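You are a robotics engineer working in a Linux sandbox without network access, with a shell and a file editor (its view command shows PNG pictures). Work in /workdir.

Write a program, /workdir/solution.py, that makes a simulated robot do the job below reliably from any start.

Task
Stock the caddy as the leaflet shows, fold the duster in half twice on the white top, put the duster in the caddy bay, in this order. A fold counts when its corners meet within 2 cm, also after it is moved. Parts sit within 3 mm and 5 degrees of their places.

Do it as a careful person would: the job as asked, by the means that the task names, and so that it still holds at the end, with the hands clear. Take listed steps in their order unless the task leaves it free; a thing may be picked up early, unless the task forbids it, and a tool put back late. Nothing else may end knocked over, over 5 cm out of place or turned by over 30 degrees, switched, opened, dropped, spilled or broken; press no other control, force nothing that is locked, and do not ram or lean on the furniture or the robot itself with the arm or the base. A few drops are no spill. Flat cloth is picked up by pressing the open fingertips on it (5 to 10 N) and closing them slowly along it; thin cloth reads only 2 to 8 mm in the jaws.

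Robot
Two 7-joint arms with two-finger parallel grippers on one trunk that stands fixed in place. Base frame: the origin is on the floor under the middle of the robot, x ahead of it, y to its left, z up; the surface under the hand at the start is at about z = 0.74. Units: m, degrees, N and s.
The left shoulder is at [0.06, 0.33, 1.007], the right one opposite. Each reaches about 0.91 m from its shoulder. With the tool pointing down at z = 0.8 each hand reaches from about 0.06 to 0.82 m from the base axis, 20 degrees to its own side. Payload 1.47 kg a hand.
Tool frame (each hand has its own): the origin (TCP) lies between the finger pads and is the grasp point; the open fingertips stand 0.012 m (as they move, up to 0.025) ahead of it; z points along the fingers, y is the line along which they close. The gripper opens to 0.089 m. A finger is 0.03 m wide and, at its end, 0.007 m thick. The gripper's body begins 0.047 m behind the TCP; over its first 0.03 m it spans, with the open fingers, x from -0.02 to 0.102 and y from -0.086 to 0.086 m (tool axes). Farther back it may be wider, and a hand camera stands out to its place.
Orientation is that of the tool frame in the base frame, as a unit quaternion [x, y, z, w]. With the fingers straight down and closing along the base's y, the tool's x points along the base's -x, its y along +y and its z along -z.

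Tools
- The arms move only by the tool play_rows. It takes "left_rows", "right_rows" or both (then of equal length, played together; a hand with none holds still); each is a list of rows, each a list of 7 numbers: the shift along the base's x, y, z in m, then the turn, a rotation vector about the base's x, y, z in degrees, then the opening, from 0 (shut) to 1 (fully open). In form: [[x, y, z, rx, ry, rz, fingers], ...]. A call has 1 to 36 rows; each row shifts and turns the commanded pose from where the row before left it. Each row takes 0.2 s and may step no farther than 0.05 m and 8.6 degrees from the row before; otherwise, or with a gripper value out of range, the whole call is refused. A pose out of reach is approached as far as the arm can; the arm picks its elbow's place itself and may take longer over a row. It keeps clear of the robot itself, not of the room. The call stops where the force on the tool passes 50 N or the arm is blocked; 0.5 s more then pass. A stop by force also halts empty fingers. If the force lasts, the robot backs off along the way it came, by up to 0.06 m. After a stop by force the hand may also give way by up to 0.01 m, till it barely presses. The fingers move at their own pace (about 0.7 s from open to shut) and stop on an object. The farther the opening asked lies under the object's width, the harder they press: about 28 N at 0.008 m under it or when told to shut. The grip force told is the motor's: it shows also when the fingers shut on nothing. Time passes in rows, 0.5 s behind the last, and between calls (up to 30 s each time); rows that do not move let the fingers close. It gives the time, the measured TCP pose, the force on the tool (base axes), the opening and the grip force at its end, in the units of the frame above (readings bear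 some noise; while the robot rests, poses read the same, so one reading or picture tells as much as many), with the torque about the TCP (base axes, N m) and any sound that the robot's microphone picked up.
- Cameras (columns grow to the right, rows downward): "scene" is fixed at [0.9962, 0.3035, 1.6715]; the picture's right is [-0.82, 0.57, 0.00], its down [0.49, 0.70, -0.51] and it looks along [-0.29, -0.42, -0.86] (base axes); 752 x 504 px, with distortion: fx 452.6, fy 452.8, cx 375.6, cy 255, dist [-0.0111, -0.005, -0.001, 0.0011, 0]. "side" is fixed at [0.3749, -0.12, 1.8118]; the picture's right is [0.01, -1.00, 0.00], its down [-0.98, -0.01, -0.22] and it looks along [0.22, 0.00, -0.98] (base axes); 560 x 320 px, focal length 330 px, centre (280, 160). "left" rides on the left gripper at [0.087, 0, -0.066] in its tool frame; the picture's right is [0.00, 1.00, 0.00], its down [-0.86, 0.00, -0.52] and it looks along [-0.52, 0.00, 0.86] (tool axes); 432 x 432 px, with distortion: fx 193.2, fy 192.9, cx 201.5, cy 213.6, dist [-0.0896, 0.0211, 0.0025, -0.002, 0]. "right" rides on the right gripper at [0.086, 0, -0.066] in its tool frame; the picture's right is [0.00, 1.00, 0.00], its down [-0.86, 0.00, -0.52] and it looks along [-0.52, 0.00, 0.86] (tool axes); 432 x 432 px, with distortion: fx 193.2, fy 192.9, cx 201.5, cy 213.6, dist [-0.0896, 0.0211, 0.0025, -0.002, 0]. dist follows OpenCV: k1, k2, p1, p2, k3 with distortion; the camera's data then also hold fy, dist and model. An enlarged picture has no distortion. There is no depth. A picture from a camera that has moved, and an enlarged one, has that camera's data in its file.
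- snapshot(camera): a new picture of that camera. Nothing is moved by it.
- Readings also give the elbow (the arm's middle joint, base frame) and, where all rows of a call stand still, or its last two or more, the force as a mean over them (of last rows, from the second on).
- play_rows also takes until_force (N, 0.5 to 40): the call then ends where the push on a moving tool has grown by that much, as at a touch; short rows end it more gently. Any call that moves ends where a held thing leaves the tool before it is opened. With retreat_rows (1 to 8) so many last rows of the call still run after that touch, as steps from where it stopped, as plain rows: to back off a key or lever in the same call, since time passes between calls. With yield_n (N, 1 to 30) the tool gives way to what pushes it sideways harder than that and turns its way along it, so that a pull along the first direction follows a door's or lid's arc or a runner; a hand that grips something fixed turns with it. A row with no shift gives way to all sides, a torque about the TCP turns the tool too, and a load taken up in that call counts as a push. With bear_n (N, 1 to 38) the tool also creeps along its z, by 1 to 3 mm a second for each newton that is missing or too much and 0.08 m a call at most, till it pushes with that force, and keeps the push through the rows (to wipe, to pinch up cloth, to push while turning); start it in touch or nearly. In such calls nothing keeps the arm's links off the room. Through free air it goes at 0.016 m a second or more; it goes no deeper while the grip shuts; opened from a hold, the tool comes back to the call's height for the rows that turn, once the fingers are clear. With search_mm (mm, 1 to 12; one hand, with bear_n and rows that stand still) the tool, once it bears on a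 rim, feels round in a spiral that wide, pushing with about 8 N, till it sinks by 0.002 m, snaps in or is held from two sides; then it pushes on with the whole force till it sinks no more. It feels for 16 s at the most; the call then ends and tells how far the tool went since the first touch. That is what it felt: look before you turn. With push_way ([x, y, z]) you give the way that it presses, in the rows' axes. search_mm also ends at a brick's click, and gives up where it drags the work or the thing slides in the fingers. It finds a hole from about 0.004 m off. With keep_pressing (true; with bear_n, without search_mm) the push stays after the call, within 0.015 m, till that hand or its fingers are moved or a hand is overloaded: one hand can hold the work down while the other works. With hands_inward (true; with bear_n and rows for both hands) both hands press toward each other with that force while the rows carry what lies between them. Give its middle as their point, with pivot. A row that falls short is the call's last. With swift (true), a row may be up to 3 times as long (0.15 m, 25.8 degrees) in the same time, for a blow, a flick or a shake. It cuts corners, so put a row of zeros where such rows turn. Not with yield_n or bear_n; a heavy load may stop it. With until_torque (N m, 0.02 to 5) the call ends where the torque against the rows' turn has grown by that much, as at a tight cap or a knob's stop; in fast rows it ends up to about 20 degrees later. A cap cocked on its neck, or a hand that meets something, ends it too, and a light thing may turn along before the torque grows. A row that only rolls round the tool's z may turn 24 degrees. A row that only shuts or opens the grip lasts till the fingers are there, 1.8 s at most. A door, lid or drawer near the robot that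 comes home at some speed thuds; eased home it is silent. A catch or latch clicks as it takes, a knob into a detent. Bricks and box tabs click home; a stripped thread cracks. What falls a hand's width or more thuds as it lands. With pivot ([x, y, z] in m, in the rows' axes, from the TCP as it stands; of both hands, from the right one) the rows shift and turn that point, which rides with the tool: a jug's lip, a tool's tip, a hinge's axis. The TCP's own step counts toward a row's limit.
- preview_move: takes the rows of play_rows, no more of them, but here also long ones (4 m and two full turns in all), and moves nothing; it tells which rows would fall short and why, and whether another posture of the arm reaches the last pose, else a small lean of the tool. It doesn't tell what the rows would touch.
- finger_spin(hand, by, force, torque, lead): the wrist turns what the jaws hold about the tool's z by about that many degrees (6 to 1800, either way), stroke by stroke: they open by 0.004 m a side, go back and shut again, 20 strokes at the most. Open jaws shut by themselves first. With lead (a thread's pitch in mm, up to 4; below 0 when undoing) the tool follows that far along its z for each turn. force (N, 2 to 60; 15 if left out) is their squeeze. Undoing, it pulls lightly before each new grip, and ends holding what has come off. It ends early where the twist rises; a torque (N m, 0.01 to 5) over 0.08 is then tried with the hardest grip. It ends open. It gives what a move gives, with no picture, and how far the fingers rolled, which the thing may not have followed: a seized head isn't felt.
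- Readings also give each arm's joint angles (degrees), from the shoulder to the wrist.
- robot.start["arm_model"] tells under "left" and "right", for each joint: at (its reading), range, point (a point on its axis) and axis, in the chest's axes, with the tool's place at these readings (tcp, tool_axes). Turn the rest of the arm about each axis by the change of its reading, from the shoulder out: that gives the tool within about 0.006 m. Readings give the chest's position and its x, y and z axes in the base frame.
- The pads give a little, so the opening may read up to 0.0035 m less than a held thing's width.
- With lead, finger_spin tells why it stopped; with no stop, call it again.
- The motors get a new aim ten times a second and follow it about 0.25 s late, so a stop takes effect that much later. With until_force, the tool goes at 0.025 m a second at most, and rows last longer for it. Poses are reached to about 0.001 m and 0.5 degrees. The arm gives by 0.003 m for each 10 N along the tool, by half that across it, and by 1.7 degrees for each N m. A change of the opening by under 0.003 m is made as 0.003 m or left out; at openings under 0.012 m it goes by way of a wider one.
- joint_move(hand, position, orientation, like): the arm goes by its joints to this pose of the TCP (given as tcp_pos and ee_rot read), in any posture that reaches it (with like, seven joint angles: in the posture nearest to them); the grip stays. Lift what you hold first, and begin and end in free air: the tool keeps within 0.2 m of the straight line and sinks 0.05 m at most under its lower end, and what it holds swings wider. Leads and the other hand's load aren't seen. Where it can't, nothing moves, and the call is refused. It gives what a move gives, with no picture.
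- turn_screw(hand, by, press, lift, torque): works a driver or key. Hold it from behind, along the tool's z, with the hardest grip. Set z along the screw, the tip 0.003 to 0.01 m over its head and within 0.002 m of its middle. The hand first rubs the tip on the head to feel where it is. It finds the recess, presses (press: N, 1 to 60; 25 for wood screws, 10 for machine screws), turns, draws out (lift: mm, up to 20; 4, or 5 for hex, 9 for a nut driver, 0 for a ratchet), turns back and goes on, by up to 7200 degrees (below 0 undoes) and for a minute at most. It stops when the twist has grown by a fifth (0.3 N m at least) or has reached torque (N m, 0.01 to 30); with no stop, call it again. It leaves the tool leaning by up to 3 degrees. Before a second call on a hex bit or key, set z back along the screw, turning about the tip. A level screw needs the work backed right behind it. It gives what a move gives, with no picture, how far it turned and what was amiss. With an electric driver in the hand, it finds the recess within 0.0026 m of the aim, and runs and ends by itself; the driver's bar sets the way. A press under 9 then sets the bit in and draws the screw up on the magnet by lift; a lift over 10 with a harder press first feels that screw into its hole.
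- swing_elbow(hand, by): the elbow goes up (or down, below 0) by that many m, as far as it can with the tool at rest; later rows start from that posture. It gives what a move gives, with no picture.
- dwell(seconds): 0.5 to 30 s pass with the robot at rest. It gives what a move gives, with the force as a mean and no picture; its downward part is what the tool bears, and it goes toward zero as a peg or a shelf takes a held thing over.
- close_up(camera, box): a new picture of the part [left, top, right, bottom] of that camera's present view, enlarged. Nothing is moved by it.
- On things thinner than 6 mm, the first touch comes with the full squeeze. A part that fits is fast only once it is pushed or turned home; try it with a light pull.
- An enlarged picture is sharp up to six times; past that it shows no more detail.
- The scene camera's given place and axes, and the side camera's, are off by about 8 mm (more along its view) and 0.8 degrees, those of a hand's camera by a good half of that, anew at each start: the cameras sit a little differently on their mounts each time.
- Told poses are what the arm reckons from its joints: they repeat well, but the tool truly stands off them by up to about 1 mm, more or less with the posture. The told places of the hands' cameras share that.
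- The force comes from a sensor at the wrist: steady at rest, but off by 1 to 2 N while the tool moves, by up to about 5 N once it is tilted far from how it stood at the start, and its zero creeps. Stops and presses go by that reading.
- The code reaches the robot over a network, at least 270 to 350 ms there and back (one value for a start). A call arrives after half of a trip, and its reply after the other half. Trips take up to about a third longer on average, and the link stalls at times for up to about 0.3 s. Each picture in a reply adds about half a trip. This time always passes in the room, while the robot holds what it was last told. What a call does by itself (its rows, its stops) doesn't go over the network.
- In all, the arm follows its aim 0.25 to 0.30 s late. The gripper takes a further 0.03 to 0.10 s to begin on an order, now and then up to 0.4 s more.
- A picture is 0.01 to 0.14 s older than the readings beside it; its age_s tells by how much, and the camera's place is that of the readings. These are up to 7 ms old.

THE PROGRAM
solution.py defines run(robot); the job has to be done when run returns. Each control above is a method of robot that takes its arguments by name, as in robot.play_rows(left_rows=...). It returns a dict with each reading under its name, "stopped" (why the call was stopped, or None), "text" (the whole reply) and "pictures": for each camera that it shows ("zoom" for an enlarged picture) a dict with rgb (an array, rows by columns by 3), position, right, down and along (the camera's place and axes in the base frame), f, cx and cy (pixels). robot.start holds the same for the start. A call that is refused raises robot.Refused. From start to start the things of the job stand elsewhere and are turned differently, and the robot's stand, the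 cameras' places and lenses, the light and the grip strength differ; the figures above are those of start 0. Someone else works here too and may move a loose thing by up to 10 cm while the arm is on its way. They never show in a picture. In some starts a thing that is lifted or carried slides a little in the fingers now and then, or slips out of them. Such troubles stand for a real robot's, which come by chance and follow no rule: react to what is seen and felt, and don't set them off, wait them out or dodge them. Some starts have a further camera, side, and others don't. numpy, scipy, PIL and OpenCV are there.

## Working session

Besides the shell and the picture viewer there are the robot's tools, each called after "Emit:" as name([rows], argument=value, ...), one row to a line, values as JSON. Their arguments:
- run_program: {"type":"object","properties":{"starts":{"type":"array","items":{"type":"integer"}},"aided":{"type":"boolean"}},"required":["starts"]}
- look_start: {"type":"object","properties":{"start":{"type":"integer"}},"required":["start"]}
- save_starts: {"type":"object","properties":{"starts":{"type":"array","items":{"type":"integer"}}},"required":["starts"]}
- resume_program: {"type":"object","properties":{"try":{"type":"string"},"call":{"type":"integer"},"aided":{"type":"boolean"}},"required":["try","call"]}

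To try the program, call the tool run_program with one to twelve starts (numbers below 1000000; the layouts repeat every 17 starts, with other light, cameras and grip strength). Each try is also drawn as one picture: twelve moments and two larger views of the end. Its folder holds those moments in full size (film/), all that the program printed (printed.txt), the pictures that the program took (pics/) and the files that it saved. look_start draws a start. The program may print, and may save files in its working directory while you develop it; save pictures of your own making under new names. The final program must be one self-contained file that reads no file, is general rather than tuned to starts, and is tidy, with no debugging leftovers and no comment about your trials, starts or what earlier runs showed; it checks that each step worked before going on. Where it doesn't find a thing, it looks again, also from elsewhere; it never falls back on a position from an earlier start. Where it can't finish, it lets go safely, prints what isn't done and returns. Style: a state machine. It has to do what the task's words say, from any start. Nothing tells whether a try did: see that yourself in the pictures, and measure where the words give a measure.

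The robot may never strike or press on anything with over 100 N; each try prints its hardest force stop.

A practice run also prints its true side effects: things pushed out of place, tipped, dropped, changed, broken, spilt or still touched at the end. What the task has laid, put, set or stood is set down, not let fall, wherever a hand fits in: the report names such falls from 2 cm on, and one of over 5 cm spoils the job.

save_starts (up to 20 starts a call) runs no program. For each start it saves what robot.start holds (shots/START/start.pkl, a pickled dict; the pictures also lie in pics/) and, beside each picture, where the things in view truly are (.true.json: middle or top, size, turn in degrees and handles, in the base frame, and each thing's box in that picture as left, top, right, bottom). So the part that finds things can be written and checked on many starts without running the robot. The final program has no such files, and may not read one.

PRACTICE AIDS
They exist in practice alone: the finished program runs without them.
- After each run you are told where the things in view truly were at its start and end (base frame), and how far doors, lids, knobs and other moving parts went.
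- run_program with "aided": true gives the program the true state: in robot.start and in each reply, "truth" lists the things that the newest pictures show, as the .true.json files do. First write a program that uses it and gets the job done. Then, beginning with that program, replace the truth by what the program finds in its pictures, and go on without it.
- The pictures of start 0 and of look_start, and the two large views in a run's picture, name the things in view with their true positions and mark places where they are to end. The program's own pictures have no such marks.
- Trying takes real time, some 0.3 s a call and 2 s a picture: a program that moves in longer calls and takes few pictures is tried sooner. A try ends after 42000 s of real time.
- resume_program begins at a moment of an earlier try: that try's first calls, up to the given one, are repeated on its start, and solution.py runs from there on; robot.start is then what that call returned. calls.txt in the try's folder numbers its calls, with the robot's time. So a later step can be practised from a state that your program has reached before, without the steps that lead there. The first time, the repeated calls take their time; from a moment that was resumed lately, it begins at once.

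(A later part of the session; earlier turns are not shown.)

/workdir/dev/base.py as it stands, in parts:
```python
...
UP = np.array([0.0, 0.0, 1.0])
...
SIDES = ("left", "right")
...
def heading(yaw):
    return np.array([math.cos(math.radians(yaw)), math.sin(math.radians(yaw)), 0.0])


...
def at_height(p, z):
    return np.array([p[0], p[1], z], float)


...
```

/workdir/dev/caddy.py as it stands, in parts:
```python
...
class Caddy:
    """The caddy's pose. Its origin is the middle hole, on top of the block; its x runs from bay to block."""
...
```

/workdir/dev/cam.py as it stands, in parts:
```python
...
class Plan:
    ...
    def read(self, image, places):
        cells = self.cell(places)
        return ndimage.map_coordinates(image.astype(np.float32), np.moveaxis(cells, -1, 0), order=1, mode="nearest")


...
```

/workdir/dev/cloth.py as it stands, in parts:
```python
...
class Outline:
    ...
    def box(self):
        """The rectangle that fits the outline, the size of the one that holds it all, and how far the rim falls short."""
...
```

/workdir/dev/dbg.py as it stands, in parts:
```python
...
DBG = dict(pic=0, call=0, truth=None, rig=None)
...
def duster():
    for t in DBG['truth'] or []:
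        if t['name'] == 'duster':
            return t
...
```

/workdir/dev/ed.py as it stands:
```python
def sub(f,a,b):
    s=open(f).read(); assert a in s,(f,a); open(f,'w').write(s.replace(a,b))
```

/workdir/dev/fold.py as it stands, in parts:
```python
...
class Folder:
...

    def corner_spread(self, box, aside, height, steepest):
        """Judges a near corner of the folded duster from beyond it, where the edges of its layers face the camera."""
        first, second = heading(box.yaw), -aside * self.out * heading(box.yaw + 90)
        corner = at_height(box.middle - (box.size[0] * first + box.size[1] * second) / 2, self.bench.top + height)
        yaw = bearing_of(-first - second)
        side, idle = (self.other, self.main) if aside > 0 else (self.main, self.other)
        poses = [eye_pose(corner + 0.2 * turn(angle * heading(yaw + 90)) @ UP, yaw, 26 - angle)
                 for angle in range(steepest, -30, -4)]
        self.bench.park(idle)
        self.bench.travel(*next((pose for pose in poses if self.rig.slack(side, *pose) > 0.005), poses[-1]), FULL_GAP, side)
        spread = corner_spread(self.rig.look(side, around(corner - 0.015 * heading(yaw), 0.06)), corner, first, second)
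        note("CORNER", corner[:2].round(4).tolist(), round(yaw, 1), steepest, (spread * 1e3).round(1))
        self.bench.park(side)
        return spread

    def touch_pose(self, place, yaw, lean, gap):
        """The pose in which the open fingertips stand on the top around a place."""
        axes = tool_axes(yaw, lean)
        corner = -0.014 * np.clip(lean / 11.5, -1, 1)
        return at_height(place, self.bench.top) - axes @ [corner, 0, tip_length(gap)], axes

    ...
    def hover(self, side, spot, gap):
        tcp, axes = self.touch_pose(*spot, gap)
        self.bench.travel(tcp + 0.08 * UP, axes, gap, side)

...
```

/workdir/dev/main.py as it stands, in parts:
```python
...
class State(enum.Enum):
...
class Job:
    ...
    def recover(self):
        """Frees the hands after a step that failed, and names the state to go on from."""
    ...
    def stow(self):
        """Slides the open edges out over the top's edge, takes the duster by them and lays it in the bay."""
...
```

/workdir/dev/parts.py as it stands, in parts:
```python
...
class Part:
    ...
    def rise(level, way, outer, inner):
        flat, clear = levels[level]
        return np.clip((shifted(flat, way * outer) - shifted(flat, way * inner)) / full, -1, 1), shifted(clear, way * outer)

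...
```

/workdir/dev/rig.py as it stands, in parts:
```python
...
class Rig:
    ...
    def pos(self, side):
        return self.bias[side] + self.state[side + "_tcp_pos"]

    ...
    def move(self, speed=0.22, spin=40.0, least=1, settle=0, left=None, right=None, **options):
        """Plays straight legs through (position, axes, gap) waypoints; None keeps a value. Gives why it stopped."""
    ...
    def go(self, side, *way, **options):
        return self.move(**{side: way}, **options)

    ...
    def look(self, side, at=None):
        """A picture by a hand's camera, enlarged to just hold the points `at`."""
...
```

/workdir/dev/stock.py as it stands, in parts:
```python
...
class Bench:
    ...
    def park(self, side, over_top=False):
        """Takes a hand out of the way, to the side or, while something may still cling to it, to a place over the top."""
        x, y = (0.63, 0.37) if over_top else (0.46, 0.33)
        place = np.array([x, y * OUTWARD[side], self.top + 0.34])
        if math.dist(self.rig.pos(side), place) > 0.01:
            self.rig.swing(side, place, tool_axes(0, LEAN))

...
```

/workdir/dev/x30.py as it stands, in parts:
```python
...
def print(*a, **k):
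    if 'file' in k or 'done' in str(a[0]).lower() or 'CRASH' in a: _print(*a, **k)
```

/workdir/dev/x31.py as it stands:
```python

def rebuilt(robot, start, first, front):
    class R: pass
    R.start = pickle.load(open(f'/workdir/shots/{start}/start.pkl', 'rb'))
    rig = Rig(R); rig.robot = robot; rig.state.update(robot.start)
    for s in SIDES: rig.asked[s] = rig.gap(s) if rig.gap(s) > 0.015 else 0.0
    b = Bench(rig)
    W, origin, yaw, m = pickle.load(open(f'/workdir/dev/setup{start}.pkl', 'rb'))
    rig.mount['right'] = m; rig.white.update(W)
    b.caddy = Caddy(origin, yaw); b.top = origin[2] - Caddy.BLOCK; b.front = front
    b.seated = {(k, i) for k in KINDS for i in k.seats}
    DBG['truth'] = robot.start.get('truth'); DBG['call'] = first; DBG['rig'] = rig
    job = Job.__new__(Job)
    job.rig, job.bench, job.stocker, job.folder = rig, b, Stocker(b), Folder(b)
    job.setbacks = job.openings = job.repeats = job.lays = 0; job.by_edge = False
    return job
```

View /tmp/m.png

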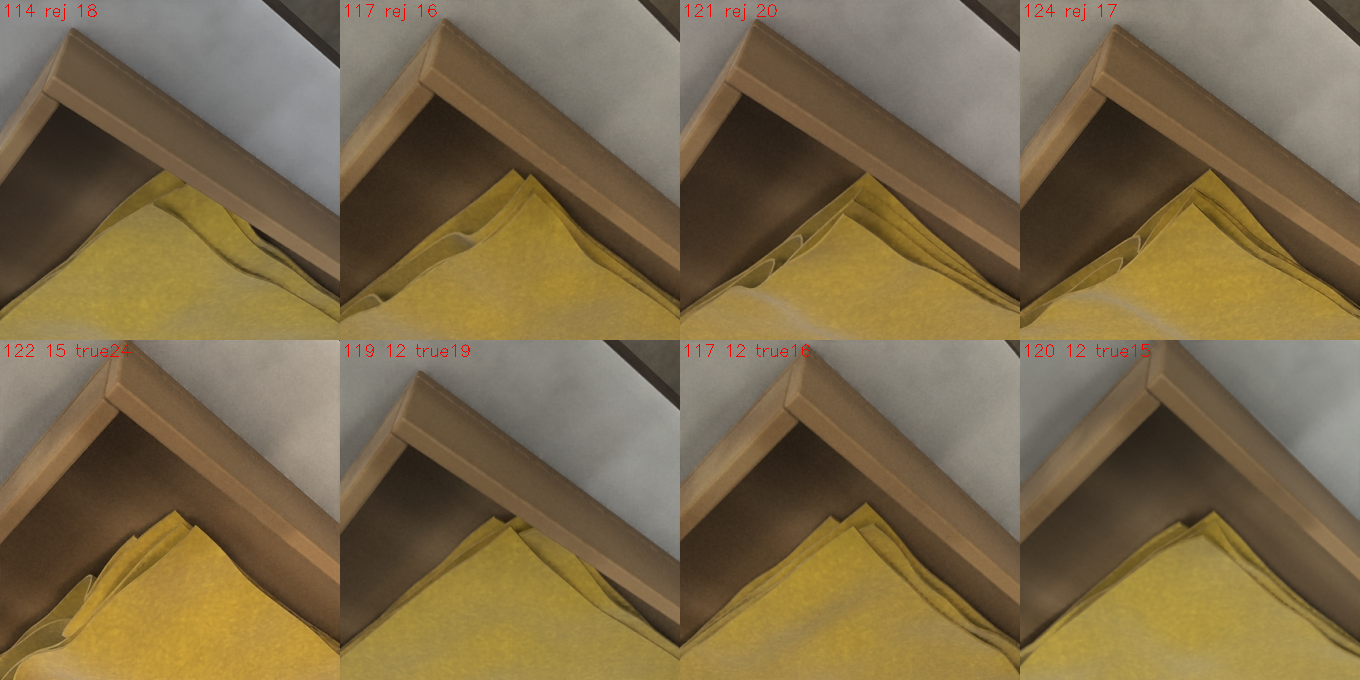

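```bash
cd /workdir/dev; python3 - <<'E'
from ed import sub
sub('fold.py','''    def corner_spread(self, box, aside, height, steepest):
        """Judges a near corner of the folded duster from beyond it, where the edges of its layers face the camera."""
        first, second = heading(box.yaw), -aside * self.out * heading(box.yaw + 90)
        corner = at_height(box.middle - (box.size[0] * first + box.size[1] * second) / 2, self.bench.top + height)
''','''    def near_corner(self, box, aside, height):
        """A near corner of the folded duster, and the two ways in which its edges leave it."""
        first, second = heading(box.yaw), -aside * self.out * heading(box.yaw + 90)
        return at_height(box.middle - (box.size[0] * first + box.size[1] * second) / 2, self.bench.top + height), first, second

    def corner_spread(self, box, aside, height, steepest):
        """Judges a near corner of the folded duster from beyond it, where the edges of its layers face the camera."""
        corner, first, second = self.near_corner(box, aside, height)
''')
open('fold.py','a').write('''
    def pat(self, box):
        """Presses the open side of the duster in the bay flat, bit by bit toward the corner where its layers end."""
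        rig, side, gap = self.rig, self.main, 0.02
        corner, first, second = self.near_corner(box, -1, 0.0)
        places = [corner + along * first + 0.017 * second for along in (0.075, 0.05, 0.028)]
        self.bench.park(self.other)
        self.hover(side, (places[0], box.yaw - 90 * self.out, 0), gap)
        for place in places:
            tcp, _ = self.touch_pose(place, box.yaw - 90 * self.out, 0, gap)
            rig.go(side, (tcp + 0.032 * UP,))
            rig.go(side, (tcp + (Caddy.FLOOR + 0.003) * UP,), until_force=3)
            rig.go(side, (tcp + 0.032 * UP,), speed=0.05)
        self.bench.rise(side, 0.14)
''')
E
cat > x32.py <<'E'

def run(robot):
    import random
    job = rebuilt(robot, 122, 501, np.array([0.4955 + random.SystemRandom().uniform(-0.002, 0.0015), 0.0])); rig, f = job.rig, job.folder
    rig.move(**{side: [(rig.pos(side) - 0.04 * heading(0),)] for side in SIDES}, speed=0.04)
    job.state = State.STOW; f.seen_at = -0.02
    job.state = job.recover(); DBG['cloth'] = True
    while job.state is State.STOW: job.state = job.stow()
    for k in range(3):
        o = job.look(Caddy.FLOOR + 0.006); box = o.box()
        c = f.corner_spread(box, -1, Caddy.FLOOR + 0.002, 34)
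        P = np.array(duster()['own_corners'])
        print(job.bench.front, box.size, box.outer, c, 'true', round(1e3 * max(math.dist(a, b) for a in P for b in P), 1), np.round(1e3 * (P - [0.56, -0.45, 0.746])).astype(int).tolist())
        if k < 2: f.pat(box)
E
./mk base.py cam.py caddy.py parts.py rig.py stock.py cloth.py fold.py main.py dbg.py x31.py x32.py
```

```text
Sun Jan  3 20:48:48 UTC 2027
```

Emit:
resume_program(try="083_start122", call=501, aided=true)

```text
start 122: the program ran to its end; ended at 1274 s after 75 calls; force stops 0; side effects: none; picture: runs/088_start122/film.png
truly, at the start (base frame, m): spare capacitor middle [0.548, -0.193, 0.766], turned -87.0 degrees; spare capacitor middle [0.653, -0.166, 0.766], turned -114.0 degrees; spare capacitor middle [0.678, 0.064, 0.766], turned -128.0 degrees; spare capacitor middle [0.766, -0.102, 0.766], turned -54.0 degrees; spare capacitor middle [0.764, -0.191, 0.766], turned -120.0 degrees; spare bearing middle [0.706, -0.071, 0.745], turned -85.0 degrees; spare bearing middle [0.596, -0.124, 0.745], turned -72.0 degrees; spare bearing middle [0.54, -0.128, 0.745], turned -92.0 degrees; rubber bobbin middle [0.624, -0.019, 0.753], turned -110.0 degrees; rubber bobbin middle [0.822, -0.156, 0.753], turned -71.0 degrees; duster middle [0.671, 0.211, 0.761], its own corners [[0.72, 0.25, 0.741], [0.786, 0.159, 0.742], [0.646, 0.246, 0.792], [0.588, 0.315, 0.744]], 22% lying open; white top top [0.845, -0.065, 0.74], turned -90.0 degrees; caddy bay top [0.649, -0.375, 0.746], turned -90.0 degrees; wooden caddy middle [0.71, -0.375, 0.769], turned -90.0 degrees
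truly, at the end (base frame, m): spare capacitor middle [0.857, -0.423, 0.772], turned -120.0 degrees; spare capacitor middle [0.857, -0.375, 0.772], turned -120.0 degrees; spare capacitor middle [0.857, -0.47, 0.772], turned -150.0 degrees; spare capacitor middle [0.857, -0.326, 0.772], turned -63.0 degrees; spare capacitor middle [0.857, -0.278, 0.772], turned -127.0 degrees; spare bearing middle [0.798, -0.326, 0.773], turned -102.0 degrees; spare bearing middle [0.798, -0.278, 0.773], turned -78.0 degrees; spare bearing middle [0.798, -0.374, 0.773], turned -105.0 degrees; rubber bobbin middle [0.798, -0.422, 0.781], turned -127.0 degrees; rubber bobbin middle [0.799, -0.47, 0.781], turned -78.0 degrees; duster middle [0.648, -0.375, 0.75], its own corners [[0.562, -0.445, 0.747], [0.565, -0.442, 0.755], [0.55, -0.433, 0.748], [0.552, -0.435, 0.747]], 27% lying open; white top top [0.845, -0.065, 0.74], turned -90.0 degrees; caddy bay top [0.65, -0.375, 0.746], turned -90.0 degrees; wooden caddy middle [0.71, -0.375, 0.769], turned -90.0 degrees
[0.4942 0.    ] [0.1648 0.1686] [0.172  0.1754] [0.0011 0.014 ] true 16.8 [[2, 6, 1], [9, 9, 16], [8, 10, 3], [9, 9, 3]]
[0.4942 0.    ] [0.1698 0.1681] [0.1799 0.1736] [0.0076 0.0145] true 18.8 [[2, 5, 1], [6, 8, 9], [-9, 17, 2], [-8, 15, 1]]
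[0.4942 0.    ] [0.1704 0.168 ] [0.1812 0.1746] [0.0081 0.0145] true 18.8 [[2, 5, 1], [5, 8, 9], [-10, 17, 2], [-8, 15, 1]]
```

```bash
cd /workdir; d=$(ls -d runs/* | tail -1); echo $d; sed -E 's/J\[[^]]*\]//g' $d/log.txt | cut -c1-200 | grep -A16 -m1 CORNER; grep gaps $d/log.txt; python3 - $d <<'E'
import sys,re,cv2,numpy as np
L=open(sys.argv[1]+'/log.txt').read().split('\n')
n=[int(L[i-1].split()[0]) for i,l in enumerate(L) if 'CORNER' in l]
cv2.imwrite('/tmp/m.png',np.hstack([cv2.resize(cv2.imread(f'{sys.argv[1]}/c/{k}.png'),(340,340)) for k in n]))
E
```

```text
runs/088_start122
  # CORNER [0.562, -0.4471] -142.1 34 [ 1.1 14. ]
544 joint t1211.3/328 |r[ 0.4601 -0.3303  1.0798] F[ 0.6 -1.4  0.1] g88.4/0   
545 play_ t1214.8/331 |r[ 0.6391 -0.4401  0.8447] F[ 0.7 -1.5  0.3] g20.1/0   
546 play_ t1216.1/332 |r[ 0.6375 -0.4392  0.7966] F[ 0.8 -1.3  0.3] g20.1/0   
547 play_ t1218.2/342 |r[ 0.639  -0.4394  0.7772] F[ 0.8 -1.3  1.3] g20.1/0  TOUCH 
548 play_ t1219.5/351 |r[ 0.6382 -0.4392  0.7958] F[ 0.8 -0.9 -0.1] g20.1/0   
549 play_ t1220.6/352 |r[ 0.6135 -0.436   0.7967] F[ 0.7 -1.  -0.1] g20.1/0   
550 play_ t1222.6/360 |r[ 0.614  -0.4367  0.7772] F[ 0.3 -1.   1.5] g20.1/0  TOUCH 
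551 play_ t1224.0/368 |r[ 0.6137 -0.4369  0.7965] F[ 0.7 -1.3 -0.3] g20.1/0   
552 play_ t1225.1/369 |r[ 0.5919 -0.4328  0.7949] F[ 0.7 -1.1  0.2] g20.1/0   
553 play_ t1227.2/376 |r[ 0.5921 -0.4339  0.777 ] F[ 0.  -1.1  1.9] g20.1/0  TOUCH 
554 play_ t1228.4/383 |r[ 0.5912 -0.4341  0.7957] F[ 0.5 -1.3  0.1] g20.1/0   
555 play_ t1229.6/384 |r[ 0.5909 -0.4335  0.8792] F[ 0.7 -1.5 -0.3] g20.1/0   
556 play_ t1233.2/387 |r[ 0.5035 -0.3726  0.9795] F[ 0.4 -1.5  0.5] g88.8/0   
557 pic right ([[0.562, -0.445, 0.747], [0.566, -0.442, 0.755], [0.551, -0.433, 0.748], [0.552, -0.435, 0.747]], 0.27)
  # outline 0.25 True [ 0.6514 -0.3731]
558 play_ t1238.6/391 |r[ 0.5413 -0.4543  0.8596] F[ 0.7 -1.3 -0.2] g88.8/0   
  # gaps [0.005, 0.005]
```

View /tmp/m.png

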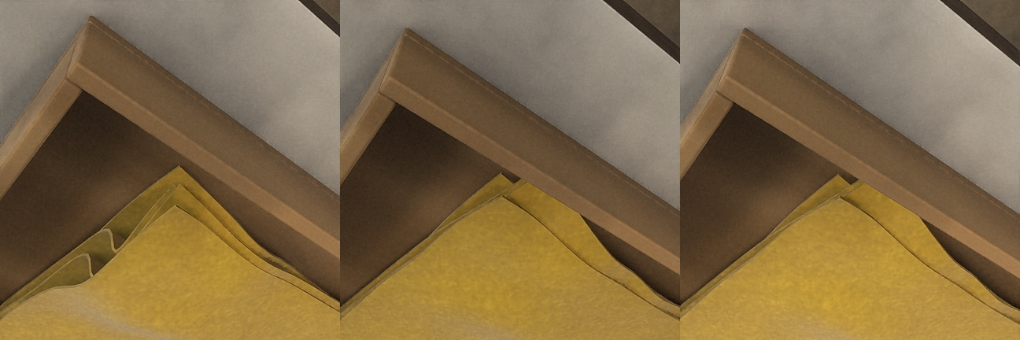

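```bash
cd /workdir/dev; ls -la; cat clean; cat mk; wc -l *.py | tail -50; grep -n "def \|^class " fold.py
```

```text
total 584
drwxr-xr-x  2 agent agent  4096 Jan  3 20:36 .
drwxr-xr-x 14 agent agent  4096 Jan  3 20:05 ..
-rw-r--r--  1 agent agent  1890 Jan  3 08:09 an.py
-rw-r--r--  1 agent agent   624 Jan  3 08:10 an2.py
-rw-r--r--  1 agent agent   795 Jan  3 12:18 an3.py
-rw-r--r--  1 agent agent   774 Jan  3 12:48 an4.py
-rw-r--r--  1 agent agent  1853 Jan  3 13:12 an5.py
-rw-r--r--  1 agent agent   679 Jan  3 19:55 an6.py
-rw-r--r--  1 agent agent   698 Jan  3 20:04 an7.py
-rw-r--r--  1 agent agent  1115 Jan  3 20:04 an8.py
-rw-r--r--  1 agent agent  1765 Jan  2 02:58 arm.py
-rw-r--r--  1 agent agent  1665 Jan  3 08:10 base.py
-rw-r--r--  1 agent agent  8201 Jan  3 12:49 caddy.py
-rw-r--r--  1 agent agent  7665 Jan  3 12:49 cam.py
-rwxr-xr-x  1 agent agent   220 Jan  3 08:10 clean
-rw-r--r--  1 agent agent  8369 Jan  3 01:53 cloth.py
-rw-r--r--  1 agent agent  1249 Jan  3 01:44 cm.py
-rw-r--r--  1 agent agent  1208 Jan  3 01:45 cm2.py
-rw-r--r--  1 agent agent  1229 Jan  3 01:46 cm3.py
-rw-r--r--  1 agent agent  1572 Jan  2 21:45 cn.py
-rw-r--r--  1 agent agent  2528 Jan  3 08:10 dbg.py
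-rw-r--r--  1 agent agent  2084 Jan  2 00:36 dr.py
-rw-r--r--  1 agent agent  1022 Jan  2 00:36 dr2.py
-rw-r--r--  1 agent agent  1244 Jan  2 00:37 dr3.py
-rw-r--r--  1 agent agent  1261 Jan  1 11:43 e1.py
-rw-r--r--  1 agent agent   927 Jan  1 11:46 e2.py
-rw-r--r--  1 agent agent  1532 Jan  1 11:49 e3.py
-rw-r--r--  1 agent agent   996 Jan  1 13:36 e4.py
-rw-r--r--  1 agent agent  1353 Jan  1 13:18 e5.py
-rw-r--r--  1 agent agent    93 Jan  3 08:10 ed.py
-rw-r--r--  1 agent agent  1236 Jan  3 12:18 ends.py
-rw-r--r--  1 agent agent  1214 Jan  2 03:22 f2.py
-rw-r--r--  1 agent agent  1112 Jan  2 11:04 f3.py
-rw-r--r--  1 agent agent  1120 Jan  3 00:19 f4.py
-rw-r--r--  1 agent agent  1988 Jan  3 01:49 f5.py
-rw-r--r--  1 agent agent  1232 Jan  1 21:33 fe.py
-rw-r--r--  1 agent agent  1223 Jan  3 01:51 fl.py
-rw-r--r--  1 agent agent 26646 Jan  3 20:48 fold.py
-rwxr-xr-x  1 agent agent   235 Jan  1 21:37 go
-rwxr-xr-x  1 agent agent   231 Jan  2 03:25 gx
-rw-r--r--  1 agent agent  1594 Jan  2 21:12 ik.py
-rw-r--r--  1 agent agent   750 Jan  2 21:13 ik2.py
-rw-r--r--  1 agent agent   570 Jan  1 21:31 ins.py
-rwxr-xr-x  1 agent agent   200 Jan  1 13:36 lg
-rwxr-xr-x  1 agent agent   340 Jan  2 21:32 lj
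-rwxr-xr-x  1 agent agent   261 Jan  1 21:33 ll
-rw-r--r--  1 agent agent 10247 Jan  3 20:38 main.py
-rwxr-xr-x  1 agent agent   101 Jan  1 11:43 mk
-rw-r--r--  1 agent agent   869 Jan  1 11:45 mont.py
-rw-r--r--  1 agent agent  1488 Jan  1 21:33 off.py
-rw-r--r--  1 agent agent 13987 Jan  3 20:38 parts.py
-rw-r--r--  1 agent agent    51 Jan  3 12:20 r0.py
-rw-r--r--  1 agent agent  2802 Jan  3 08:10 r1.py
-rw-r--r--  1 agent agent  6450 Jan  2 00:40 res.py
-rw-r--r--  1 agent agent 10228 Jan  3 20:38 rig.py
-rwxr-xr-x  1 agent agent   170 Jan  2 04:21 rr
-rw-r--r--  1 agent agent  1015 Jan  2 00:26 seq.py
-rw-r--r--  1 agent agent   420 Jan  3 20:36 setup114.pkl
-rw-r--r--  1 agent agent   420 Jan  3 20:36 setup122.pkl
-rw-r--r--  1 agent agent  1134 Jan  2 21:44 sh.py
-rw-r--r--  1 agent agent   552 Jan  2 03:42 shots.py
-rwxr-xr-x  1 agent agent   570 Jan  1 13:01 show
-rw-r--r--  1 agent agent   717 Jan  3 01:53 sm.py
-rw-r--r--  1 agent agent 31609 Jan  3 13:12 stock.py
-rw-r--r--  1 agent agent   819 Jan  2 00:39 sw.py
-rw-r--r--  1 agent agent  2926 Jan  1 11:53 t1.py
-rw-r--r--  1 agent agent   760 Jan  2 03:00 t10.py
-rw-r--r--  1 agent agent  1778 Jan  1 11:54 t2.py
-rw-r--r--  1 agent agent   677 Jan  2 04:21 t20.py
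-rw-r--r--  1 agent agent   440 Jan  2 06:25 t21.py
-rw-r--r--  1 agent agent   603 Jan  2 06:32 t22.py
-rw-r--r--  1 agent agent   827 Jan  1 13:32 t3.py
-rw-r--r--  1 agent agent  1238 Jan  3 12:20 t30.py
-rw-r--r--  1 agent agent   964 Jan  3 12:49 t31.py
-rw-r--r--  1 agent agent   803 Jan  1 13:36 t4.py
-rw-r--r--  1 agent agent  1756 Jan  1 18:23 t5.py
-rw-r--r--  1 agent agent  1367 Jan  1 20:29 t6.py
-rw-r--r--  1 agent agent  1393 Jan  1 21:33 t7.py
-rw-r--r--  1 agent agent  1051 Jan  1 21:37 t8.py
-rw-r--r--  1 agent agent  1181 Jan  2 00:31 t9.py
-rw-r--r--  1 agent agent   354 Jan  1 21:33 tc.py
-rw-r--r--  1 agent agent   369 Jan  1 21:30 tc2.py
-rw-r--r--  1 agent agent  1406 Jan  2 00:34 tk.py
-rw-r--r--  1 agent agent  1196 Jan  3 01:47 tw.py
-rw-r--r--  1 agent agent   915 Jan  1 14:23 x1.py
-rw-r--r--  1 agent agent  1227 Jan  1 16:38 x10.py
-rw-r--r--  1 agent agent  1310 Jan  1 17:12 x11.py
-rw-r--r--  1 agent agent  1108 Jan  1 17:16 x12.py
-rw-r--r--  1 agent agent  1074 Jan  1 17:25 x13.py
-rw-r--r--  1 agent agent   911 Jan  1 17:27 x14.py
-rw-r--r--  1 agent agent   925 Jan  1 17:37 x15.py
-rw-r--r--  1 agent agent   965 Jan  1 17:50 x16.py
-rw-r--r--  1 agent agent  1174 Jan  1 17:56 x17.py
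-rw-r--r--  1 agent agent  1243 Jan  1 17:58 x18.py
-rw-r--r--  1 agent agent   911 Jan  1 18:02 x19.py
-rw-r--r--  1 agent agent  1181 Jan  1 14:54 x2.py
-rw-r--r--  1 agent agent  5326 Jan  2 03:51 x20.py
-rw-r--r--  1 agent agent  6081 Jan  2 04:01 x21.py
-rw-r--r--  1 agent agent  5250 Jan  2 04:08 x22.py
-rw-r--r--  1 agent agent  4536 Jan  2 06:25 x23.py
-rw-r--r--  1 agent agent   566 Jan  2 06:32 x24.py
-rw-r--r--  1 agent agent   993 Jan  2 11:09 x25.py
-rw-r--r--  1 agent agent   457 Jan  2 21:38 x26.py
-rw-r--r--  1 agent agent  1073 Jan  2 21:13 x27.py
-rw-r--r--  1 agent agent   400 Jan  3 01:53 x28.py
-rw-r--r--  1 agent agent   183 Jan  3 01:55 x29.py
-rw-r--r--  1 agent agent  1311 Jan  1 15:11 x3.py
-rw-r--r--  1 agent agent  1528 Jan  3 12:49 x30.py
-rw-r--r--  1 agent agent   854 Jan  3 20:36 x31.py
-rw-r--r--  1 agent agent   826 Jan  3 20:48 x32.py
-rw-r--r--  1 agent agent   920 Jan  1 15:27 x4.py
-rw-r--r--  1 agent agent  1180 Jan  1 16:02 x5.py
-rw-r--r--  1 agent agent  1009 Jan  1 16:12 x6.py
-rw-r--r--  1 agent agent   790 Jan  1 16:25 x7.py
-rw-r--r--  1 agent agent  1485 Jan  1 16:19 x8.py
-rw-r--r--  1 agent agent  1363 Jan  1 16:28 x9.py
#!/bin/bash
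cd /workdir/dev; cat base.py cam.py caddy.py parts.py rig.py stock.py cloth.py fold.py main.py | grep -v -E '^\s*note\(' > ../solution.py; python3 -m py_compile ../solution.py && wc -l ../solution.py && date
#!/bin/bash
cd /workdir/dev; cat "$@" > ../solution.py; python3 -m py_compile ../solution.py && date
    27 t2.py
    10 t20.py
     9 t21.py
     8 t22.py
    13 t3.py
    21 t30.py
    17 t31.py
    10 t4.py
    22 t5.py
    19 t6.py
    18 t7.py
    15 t8.py
    17 t9.py
     6 tc.py
     7 tc2.py
    18 tk.py
    22 tw.py
    17 x1.py
    20 x10.py
    17 x11.py
    18 x12.py
    13 x13.py
    13 x14.py
    15 x15.py
    14 x16.py
    18 x17.py
    17 x18.py
    12 x19.py
    19 x2.py
   101 x20.py
   115 x21.py
   101 x22.py
    86 x23.py
    14 x24.py
    18 x25.py
    14 x26.py
    18 x27.py
    11 x28.py
     6 x29.py
    20 x3.py
    29 x30.py
    16 x31.py
    14 x32.py
    15 x4.py
    19 x5.py
    16 x6.py
    15 x7.py
    21 x8.py
    23 x9.py
  4427 total
12:class Pair:
15:    def __init__(self, rig):
22:    def tips(self):
25:    def splay(self, left, right):
29:    def upright(self):
35:    def pose(self, side, middle, yaw, lean):
39:    def go(self, *way, gap=None, **options):
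49:    def carry(self, *way, **options):
56:    def stretch(self, half):
63:class Folder:
66:    def __init__(self, bench):
76:    def place(self, depth, aside, height):
81:    def holds(self, side):
84:    def view(self, depth, y):
89:    def seen_from(self):
93:    def look(self, thickness=0.003):
108:    def look_closer(self, outline):
114:    def near_corner(self, box, aside, height):
119:    def corner_spread(self, box, aside, height, steepest):
133:    def touch_pose(self, place, yaw, lean, gap):
139:    def reach(self, side, place, yaw, leans=(0, 8, -8, 16, -16, 25, -25, 35, -35)):
151:    def hover(self, side, spot, gap):
155:    def approach(self, outline, spots, gap, agreement):
171:    def press_and_close(self, spots, gap, flat=True):
185:    def pinch(self, outline, spots, gap, flat=True):
202:    def release(self, sides, gap, back=0.0):
211:    def set_down(self, pair, way, speed, gap, back=0.0):
218:    def trail(self, side):
230:    def put_down(self):
241:    def tip_spots(self, outline, side, tip):
253:    def hands_fit(self, *poses):
259:    def tips_of(self, outline, whim):
265:    def pair_spots(self, outline, whim):
277:    def draw_out(self, outline, whim):
297:    def take_second_tip(self, whim, anyway):
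321:    def edge_spots(self, outline, edge, depth, inset):
330:    def lay_flat(self, shift, depth):
345:    def fold(self, aside, height):
362:    def cross_spots(self, box):
370:    def pinch_both_layers(self, outline, spots):
388:    def shove(self, outline, box, yaw, twist, shift):
407:    def take_overhang(self, box):
412:        def lead_lower_fingers(stages, **options):
419:        def back_out(why):
444:    def lay_in_bay(self, pair):
448:        def over_bay(ahead, height, lean):
459:    def pat(self, box):
```

```bash
cd /workdir; for f in dev/*.py; do b=$(basename $f); if [ -f dev_bak83/$b ]; then diff -u dev_bak83/$b $f; fi; done
```

```text
--- dev_bak83/fold.py	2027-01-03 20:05:48.918858306 +0000
+++ dev/fold.py	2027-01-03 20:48:47.925178404 +0000
@@ -4,8 +4,8 @@
 
 PINCH_AHEAD, TOW = 0.022, 0.028
 ONE_LAYER, TWO_LAYERS, FOUR_LAYERS = 0.0014, 0.0032, (0.0034, 0.007)
-SCOOP = [(-0.042, 0.04, 0.07), (-0.042, -0.04, 0.07), (-0.006, -0.04, 0.07), (-0.006, -0.022, 0.05), (-0.008, -0.008, 0.034),
-         (-0.01, -0.002, 0.02)]
+DIVE = [(-0.042, 0.04, 0.07), (-0.042, -0.04, 0.07), (-0.008, -0.04, 0.07)]
+SCOOP = [(-0.008, -0.022, 0.05), (-0.009, -0.008, 0.034), (-0.0105, -0.002, 0.02)]
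 LOW_POSTURE = [70, 15, -35, 165, 12, -57, 108]
 
 
@@ -111,10 +111,14 @@
         closer = Outline(outline.views + [view], outline.level)
         return closer if closer.area else outline
 
+    def near_corner(self, box, aside, height):
+        """A near corner of the folded duster, and the two ways in which its edges leave it."""
+        first, second = heading(box.yaw), -aside * self.out * heading(box.yaw + 90)
+        return at_height(box.middle - (box.size[0] * first + box.size[1] * second) / 2, self.bench.top + height), first, second
+
     def corner_spread(self, box, aside, height, steepest):
         """Judges a near corner of the folded duster from beyond it, where the edges of its layers face the camera."""
-        first, second = heading(box.yaw), -aside * self.out * heading(box.yaw + 90)
-        corner = at_height(box.middle - (box.size[0] * first + box.size[1] * second) / 2, self.bench.top + height)
+        corner, first, second = self.near_corner(box, aside, height)
         yaw = bearing_of(-first - second)
         side, idle = (self.other, self.main) if aside > 0 else (self.main, self.other)
         poses = [eye_pose(corner + 0.2 * turn(angle * heading(yaw + 90)) @ UP, yaw, 26 - angle)
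@@ -200,7 +204,7 @@
         rig = self.rig
         rig.move(**{side: [(None, None, gap)] for side in sides}, least=4)
         clear = {side: rig.pos(side) - back * rig.axes(side)[:, 2] for side in sides}
-        rig.move(**{side: [(p,), (p + 0.08 * UP,)] for side, p in clear.items()}, speed=0.09)
+        rig.move(**{side: [(p,), (p + 0.14 * UP,)] for side, p in clear.items()}, speed=0.09)
         for side in sides:
             self.bench.park(side, over_top=True)
 
@@ -405,10 +409,17 @@
         rig, yaw = self.rig, self.square_on
         aside = (box.middle[1] - self.centre) * self.out
 
-        def lead_lower_fingers(depth, height, gap):
-            lower = tool_axes(yaw, 65) @ [-gap / 2, 0, tip_length(gap) - PINCH_AHEAD]
-            speed = 0.1 if gap > 0.06 else 0.04
-            return pair.go((self.place(depth, aside, height) - lower, yaw, 65), gap=gap, speed=speed, least=2)
+        def lead_lower_fingers(stages, **options):
+            for depth, height, gap in stages:
+                lower = tool_axes(yaw, 65) @ [-gap / 2, 0, tip_length(gap) - PINCH_AHEAD]
+                if pair.go((self.place(depth, aside, height) - lower, yaw, 65), gap=gap, least=2, **options):
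+                    self.bench.front[0] -= 0.002
+                    back_out("the fingers met the top's edge")
+
+        def back_out(why):
+            rig.move(**{side: [(None, None, max(rig.asked[side], 0.03))] for side in SIDES}, least=2)
+            rig.move(**{side: [(rig.pos(side) - 0.04 * heading(yaw),)] for side in SIDES}, speed=0.04)
+            raise Trouble(why)
 
         for side in SIDES:
             self.bench.park(side)
@@ -419,13 +430,12 @@
         for side in SIDES:
             rig.swing(side, *pair.pose(side, self.place(-0.02, aside, 0.15), yaw, 60), LOW_POSTURE)
         pair.half, pair.yaw = 0.065, yaw
-        if not any(lead_lower_fingers(*stage) for stage in SCOOP):
-            rig.move(**{side: [(None, None, 0.0)] for side in SIDES}, least=6, settle=2)
+        lead_lower_fingers(DIVE, speed=0.1)
+        lead_lower_fingers(SCOOP, speed=0.025, until_force=8)
+        rig.move(**{side: [(None, None, 0.0)] for side in SIDES}, least=6, settle=2)
         note("gaps", [rig.gap(side) for side in SIDES])
         if not all(FOUR_LAYERS[0] < rig.gap(side) < FOUR_LAYERS[1] for side in SIDES):
-            for depth in (-0.012, -0.045):
-                lead_lower_fingers(depth, -0.012, 0.045)
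-            raise Trouble("the fingers did not get hold of all layers")
+            back_out("the fingers did not get hold of all layers")
         self.disturbed, pair.least_gap = True, FOUR_LAYERS[0]
         pair.carry((self.place(0.003, aside, 0.04), yaw, 65), (self.place(0.083, aside, 0.14), yaw, 65),
                    (self.place(0.12, aside, 0.2), yaw, 65), speed=0.08)
@@ -445,3 +455,17 @@
         way = over_bay(0.06, 0.145, 65), over_bay(-0.018, 0.055, 48), over_bay(-0.045, 0.027, 28)
         self.set_down(pair, way, 0.06, 0.022, 0.06)
         self.seen_at = caddy.origin[1]
+
+    def pat(self, box):
+        """Presses the open side of the duster in the bay flat, bit by bit toward the corner where its layers end."""
+        rig, side, gap = self.rig, self.main, 0.02
+        corner, first, second = self.near_corner(box, -1, 0.0)
+        places = [corner + along * first + 0.017 * second for along in (0.075, 0.05, 0.028)]
+        self.bench.park(self.other)
+        self.hover(side, (places[0], box.yaw - 90 * self.out, 0), gap)
+        for place in places:
+            tcp, _ = self.touch_pose(place, box.yaw - 90 * self.out, 0, gap)
+            rig.go(side, (tcp + 0.032 * UP,))
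+            rig.go(side, (tcp + (Caddy.FLOOR + 0.003) * UP,), until_force=3)
+            rig.go(side, (tcp + 0.032 * UP,), speed=0.05)
+        self.bench.rise(side, 0.14)
--- dev_bak83/main.py	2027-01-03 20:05:48.924918850 +0000
+++ dev/main.py	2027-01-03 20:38:03.392526318 +0000
@@ -185,8 +185,8 @@
         return box if fits and outline.smooth() else None
 
     def corners_meet(self, box, sides, height, steepest, limits):
-        """Whether all layers end together at the near corners on these sides. The safety margin shrinks as attempts run out."""
-        limits = np.add(limits, 0.004 * self.openings / self.OPENINGS)
+        """Whether all layers end together at the near corners on these sides. The last attempts do with less margin."""
+        limits = np.add(limits, np.interp(self.openings / self.OPENINGS, (0.6, 1.0), (0.0, 0.004)))
         return all((self.folder.corner_spread(box, aside, height, steepest) < limits).all() for aside in sides)
 
     def fold_twice(self):
@@ -224,7 +224,7 @@
 
     def check_bay(self):
         outline = self.look(Caddy.FLOOR + 0.006)
-        box = self.folded(outline, SQUARE / 2, 0.02, 0.02)
+        box = self.folded(outline, SQUARE / 2, 0.0165, 0.02)
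         inside = box and self.bench.caddy.in_bay(outline.rim, -0.003).all()
         if inside and self.corners_meet(box, (-1,), Caddy.FLOOR + 0.002, 34, (0.008, 0.0135)):
             return State.DONE
--- dev_bak83/parts.py	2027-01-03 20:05:48.916007444 +0000
+++ dev/parts.py	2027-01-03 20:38:03.388539036 +0000
@@ -248,4 +248,8 @@
     x, y = np.moveaxis(plan.xy, -1, 0)
     lines = [(plan.read(rise, np.stack([x + slope * y, y], -1)).sum(1), slope) for slope in np.linspace(-0.3, 0.3, 61)]
     strength, slope = max(lines, key=lambda line: line[0].max())
-    return x[strength.argmax(), 0], slope
+    edge = np.column_stack([x[strength.argmax(), 0] + slope * y[0], y[0], np.full(len(y[0]), top)])
+    fits = [view.edges(view.light, edge, np.tile(heading(0), (len(edge), 1)), 0.008, 0.0015) for view in views]
+    points = np.vstack([(edge + offset[:, None] * heading(0))[rise > 0.1] for offset, rise in fits])
+    rough, scale = np.array([x[strength.argmax(), 0], slope]), np.array([0.001, 0.004])
+    return robust_fit(lambda line: points[:, 0] - line[0] - line[1] * points[:, 1], rough, scale, rough, 3 * scale, 0.001)[0]
--- dev_bak83/rig.py	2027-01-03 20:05:48.916112984 +0000
+++ dev/rig.py	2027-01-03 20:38:03.391503888 +0000
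@@ -42,8 +42,9 @@
     def call(self, name, **arguments):
         reply = getattr(self.robot, name)(**arguments)
         self.state.update(reply)
-        if "blocked" in (reply["stopped"] or "") and ("leant" in reply["text"] or name == "joint_move"):
-            raise Blocked("an arm was blocked")
+        stopped = reply["stopped"] or ""
+        if "passed its limit" in stopped or ("blocked" in stopped and ("leant" in reply["text"] or name == "joint_move")):
+            raise Blocked(f"{name} {stopped}")
         return reply
 
     def pos(self, side):
```

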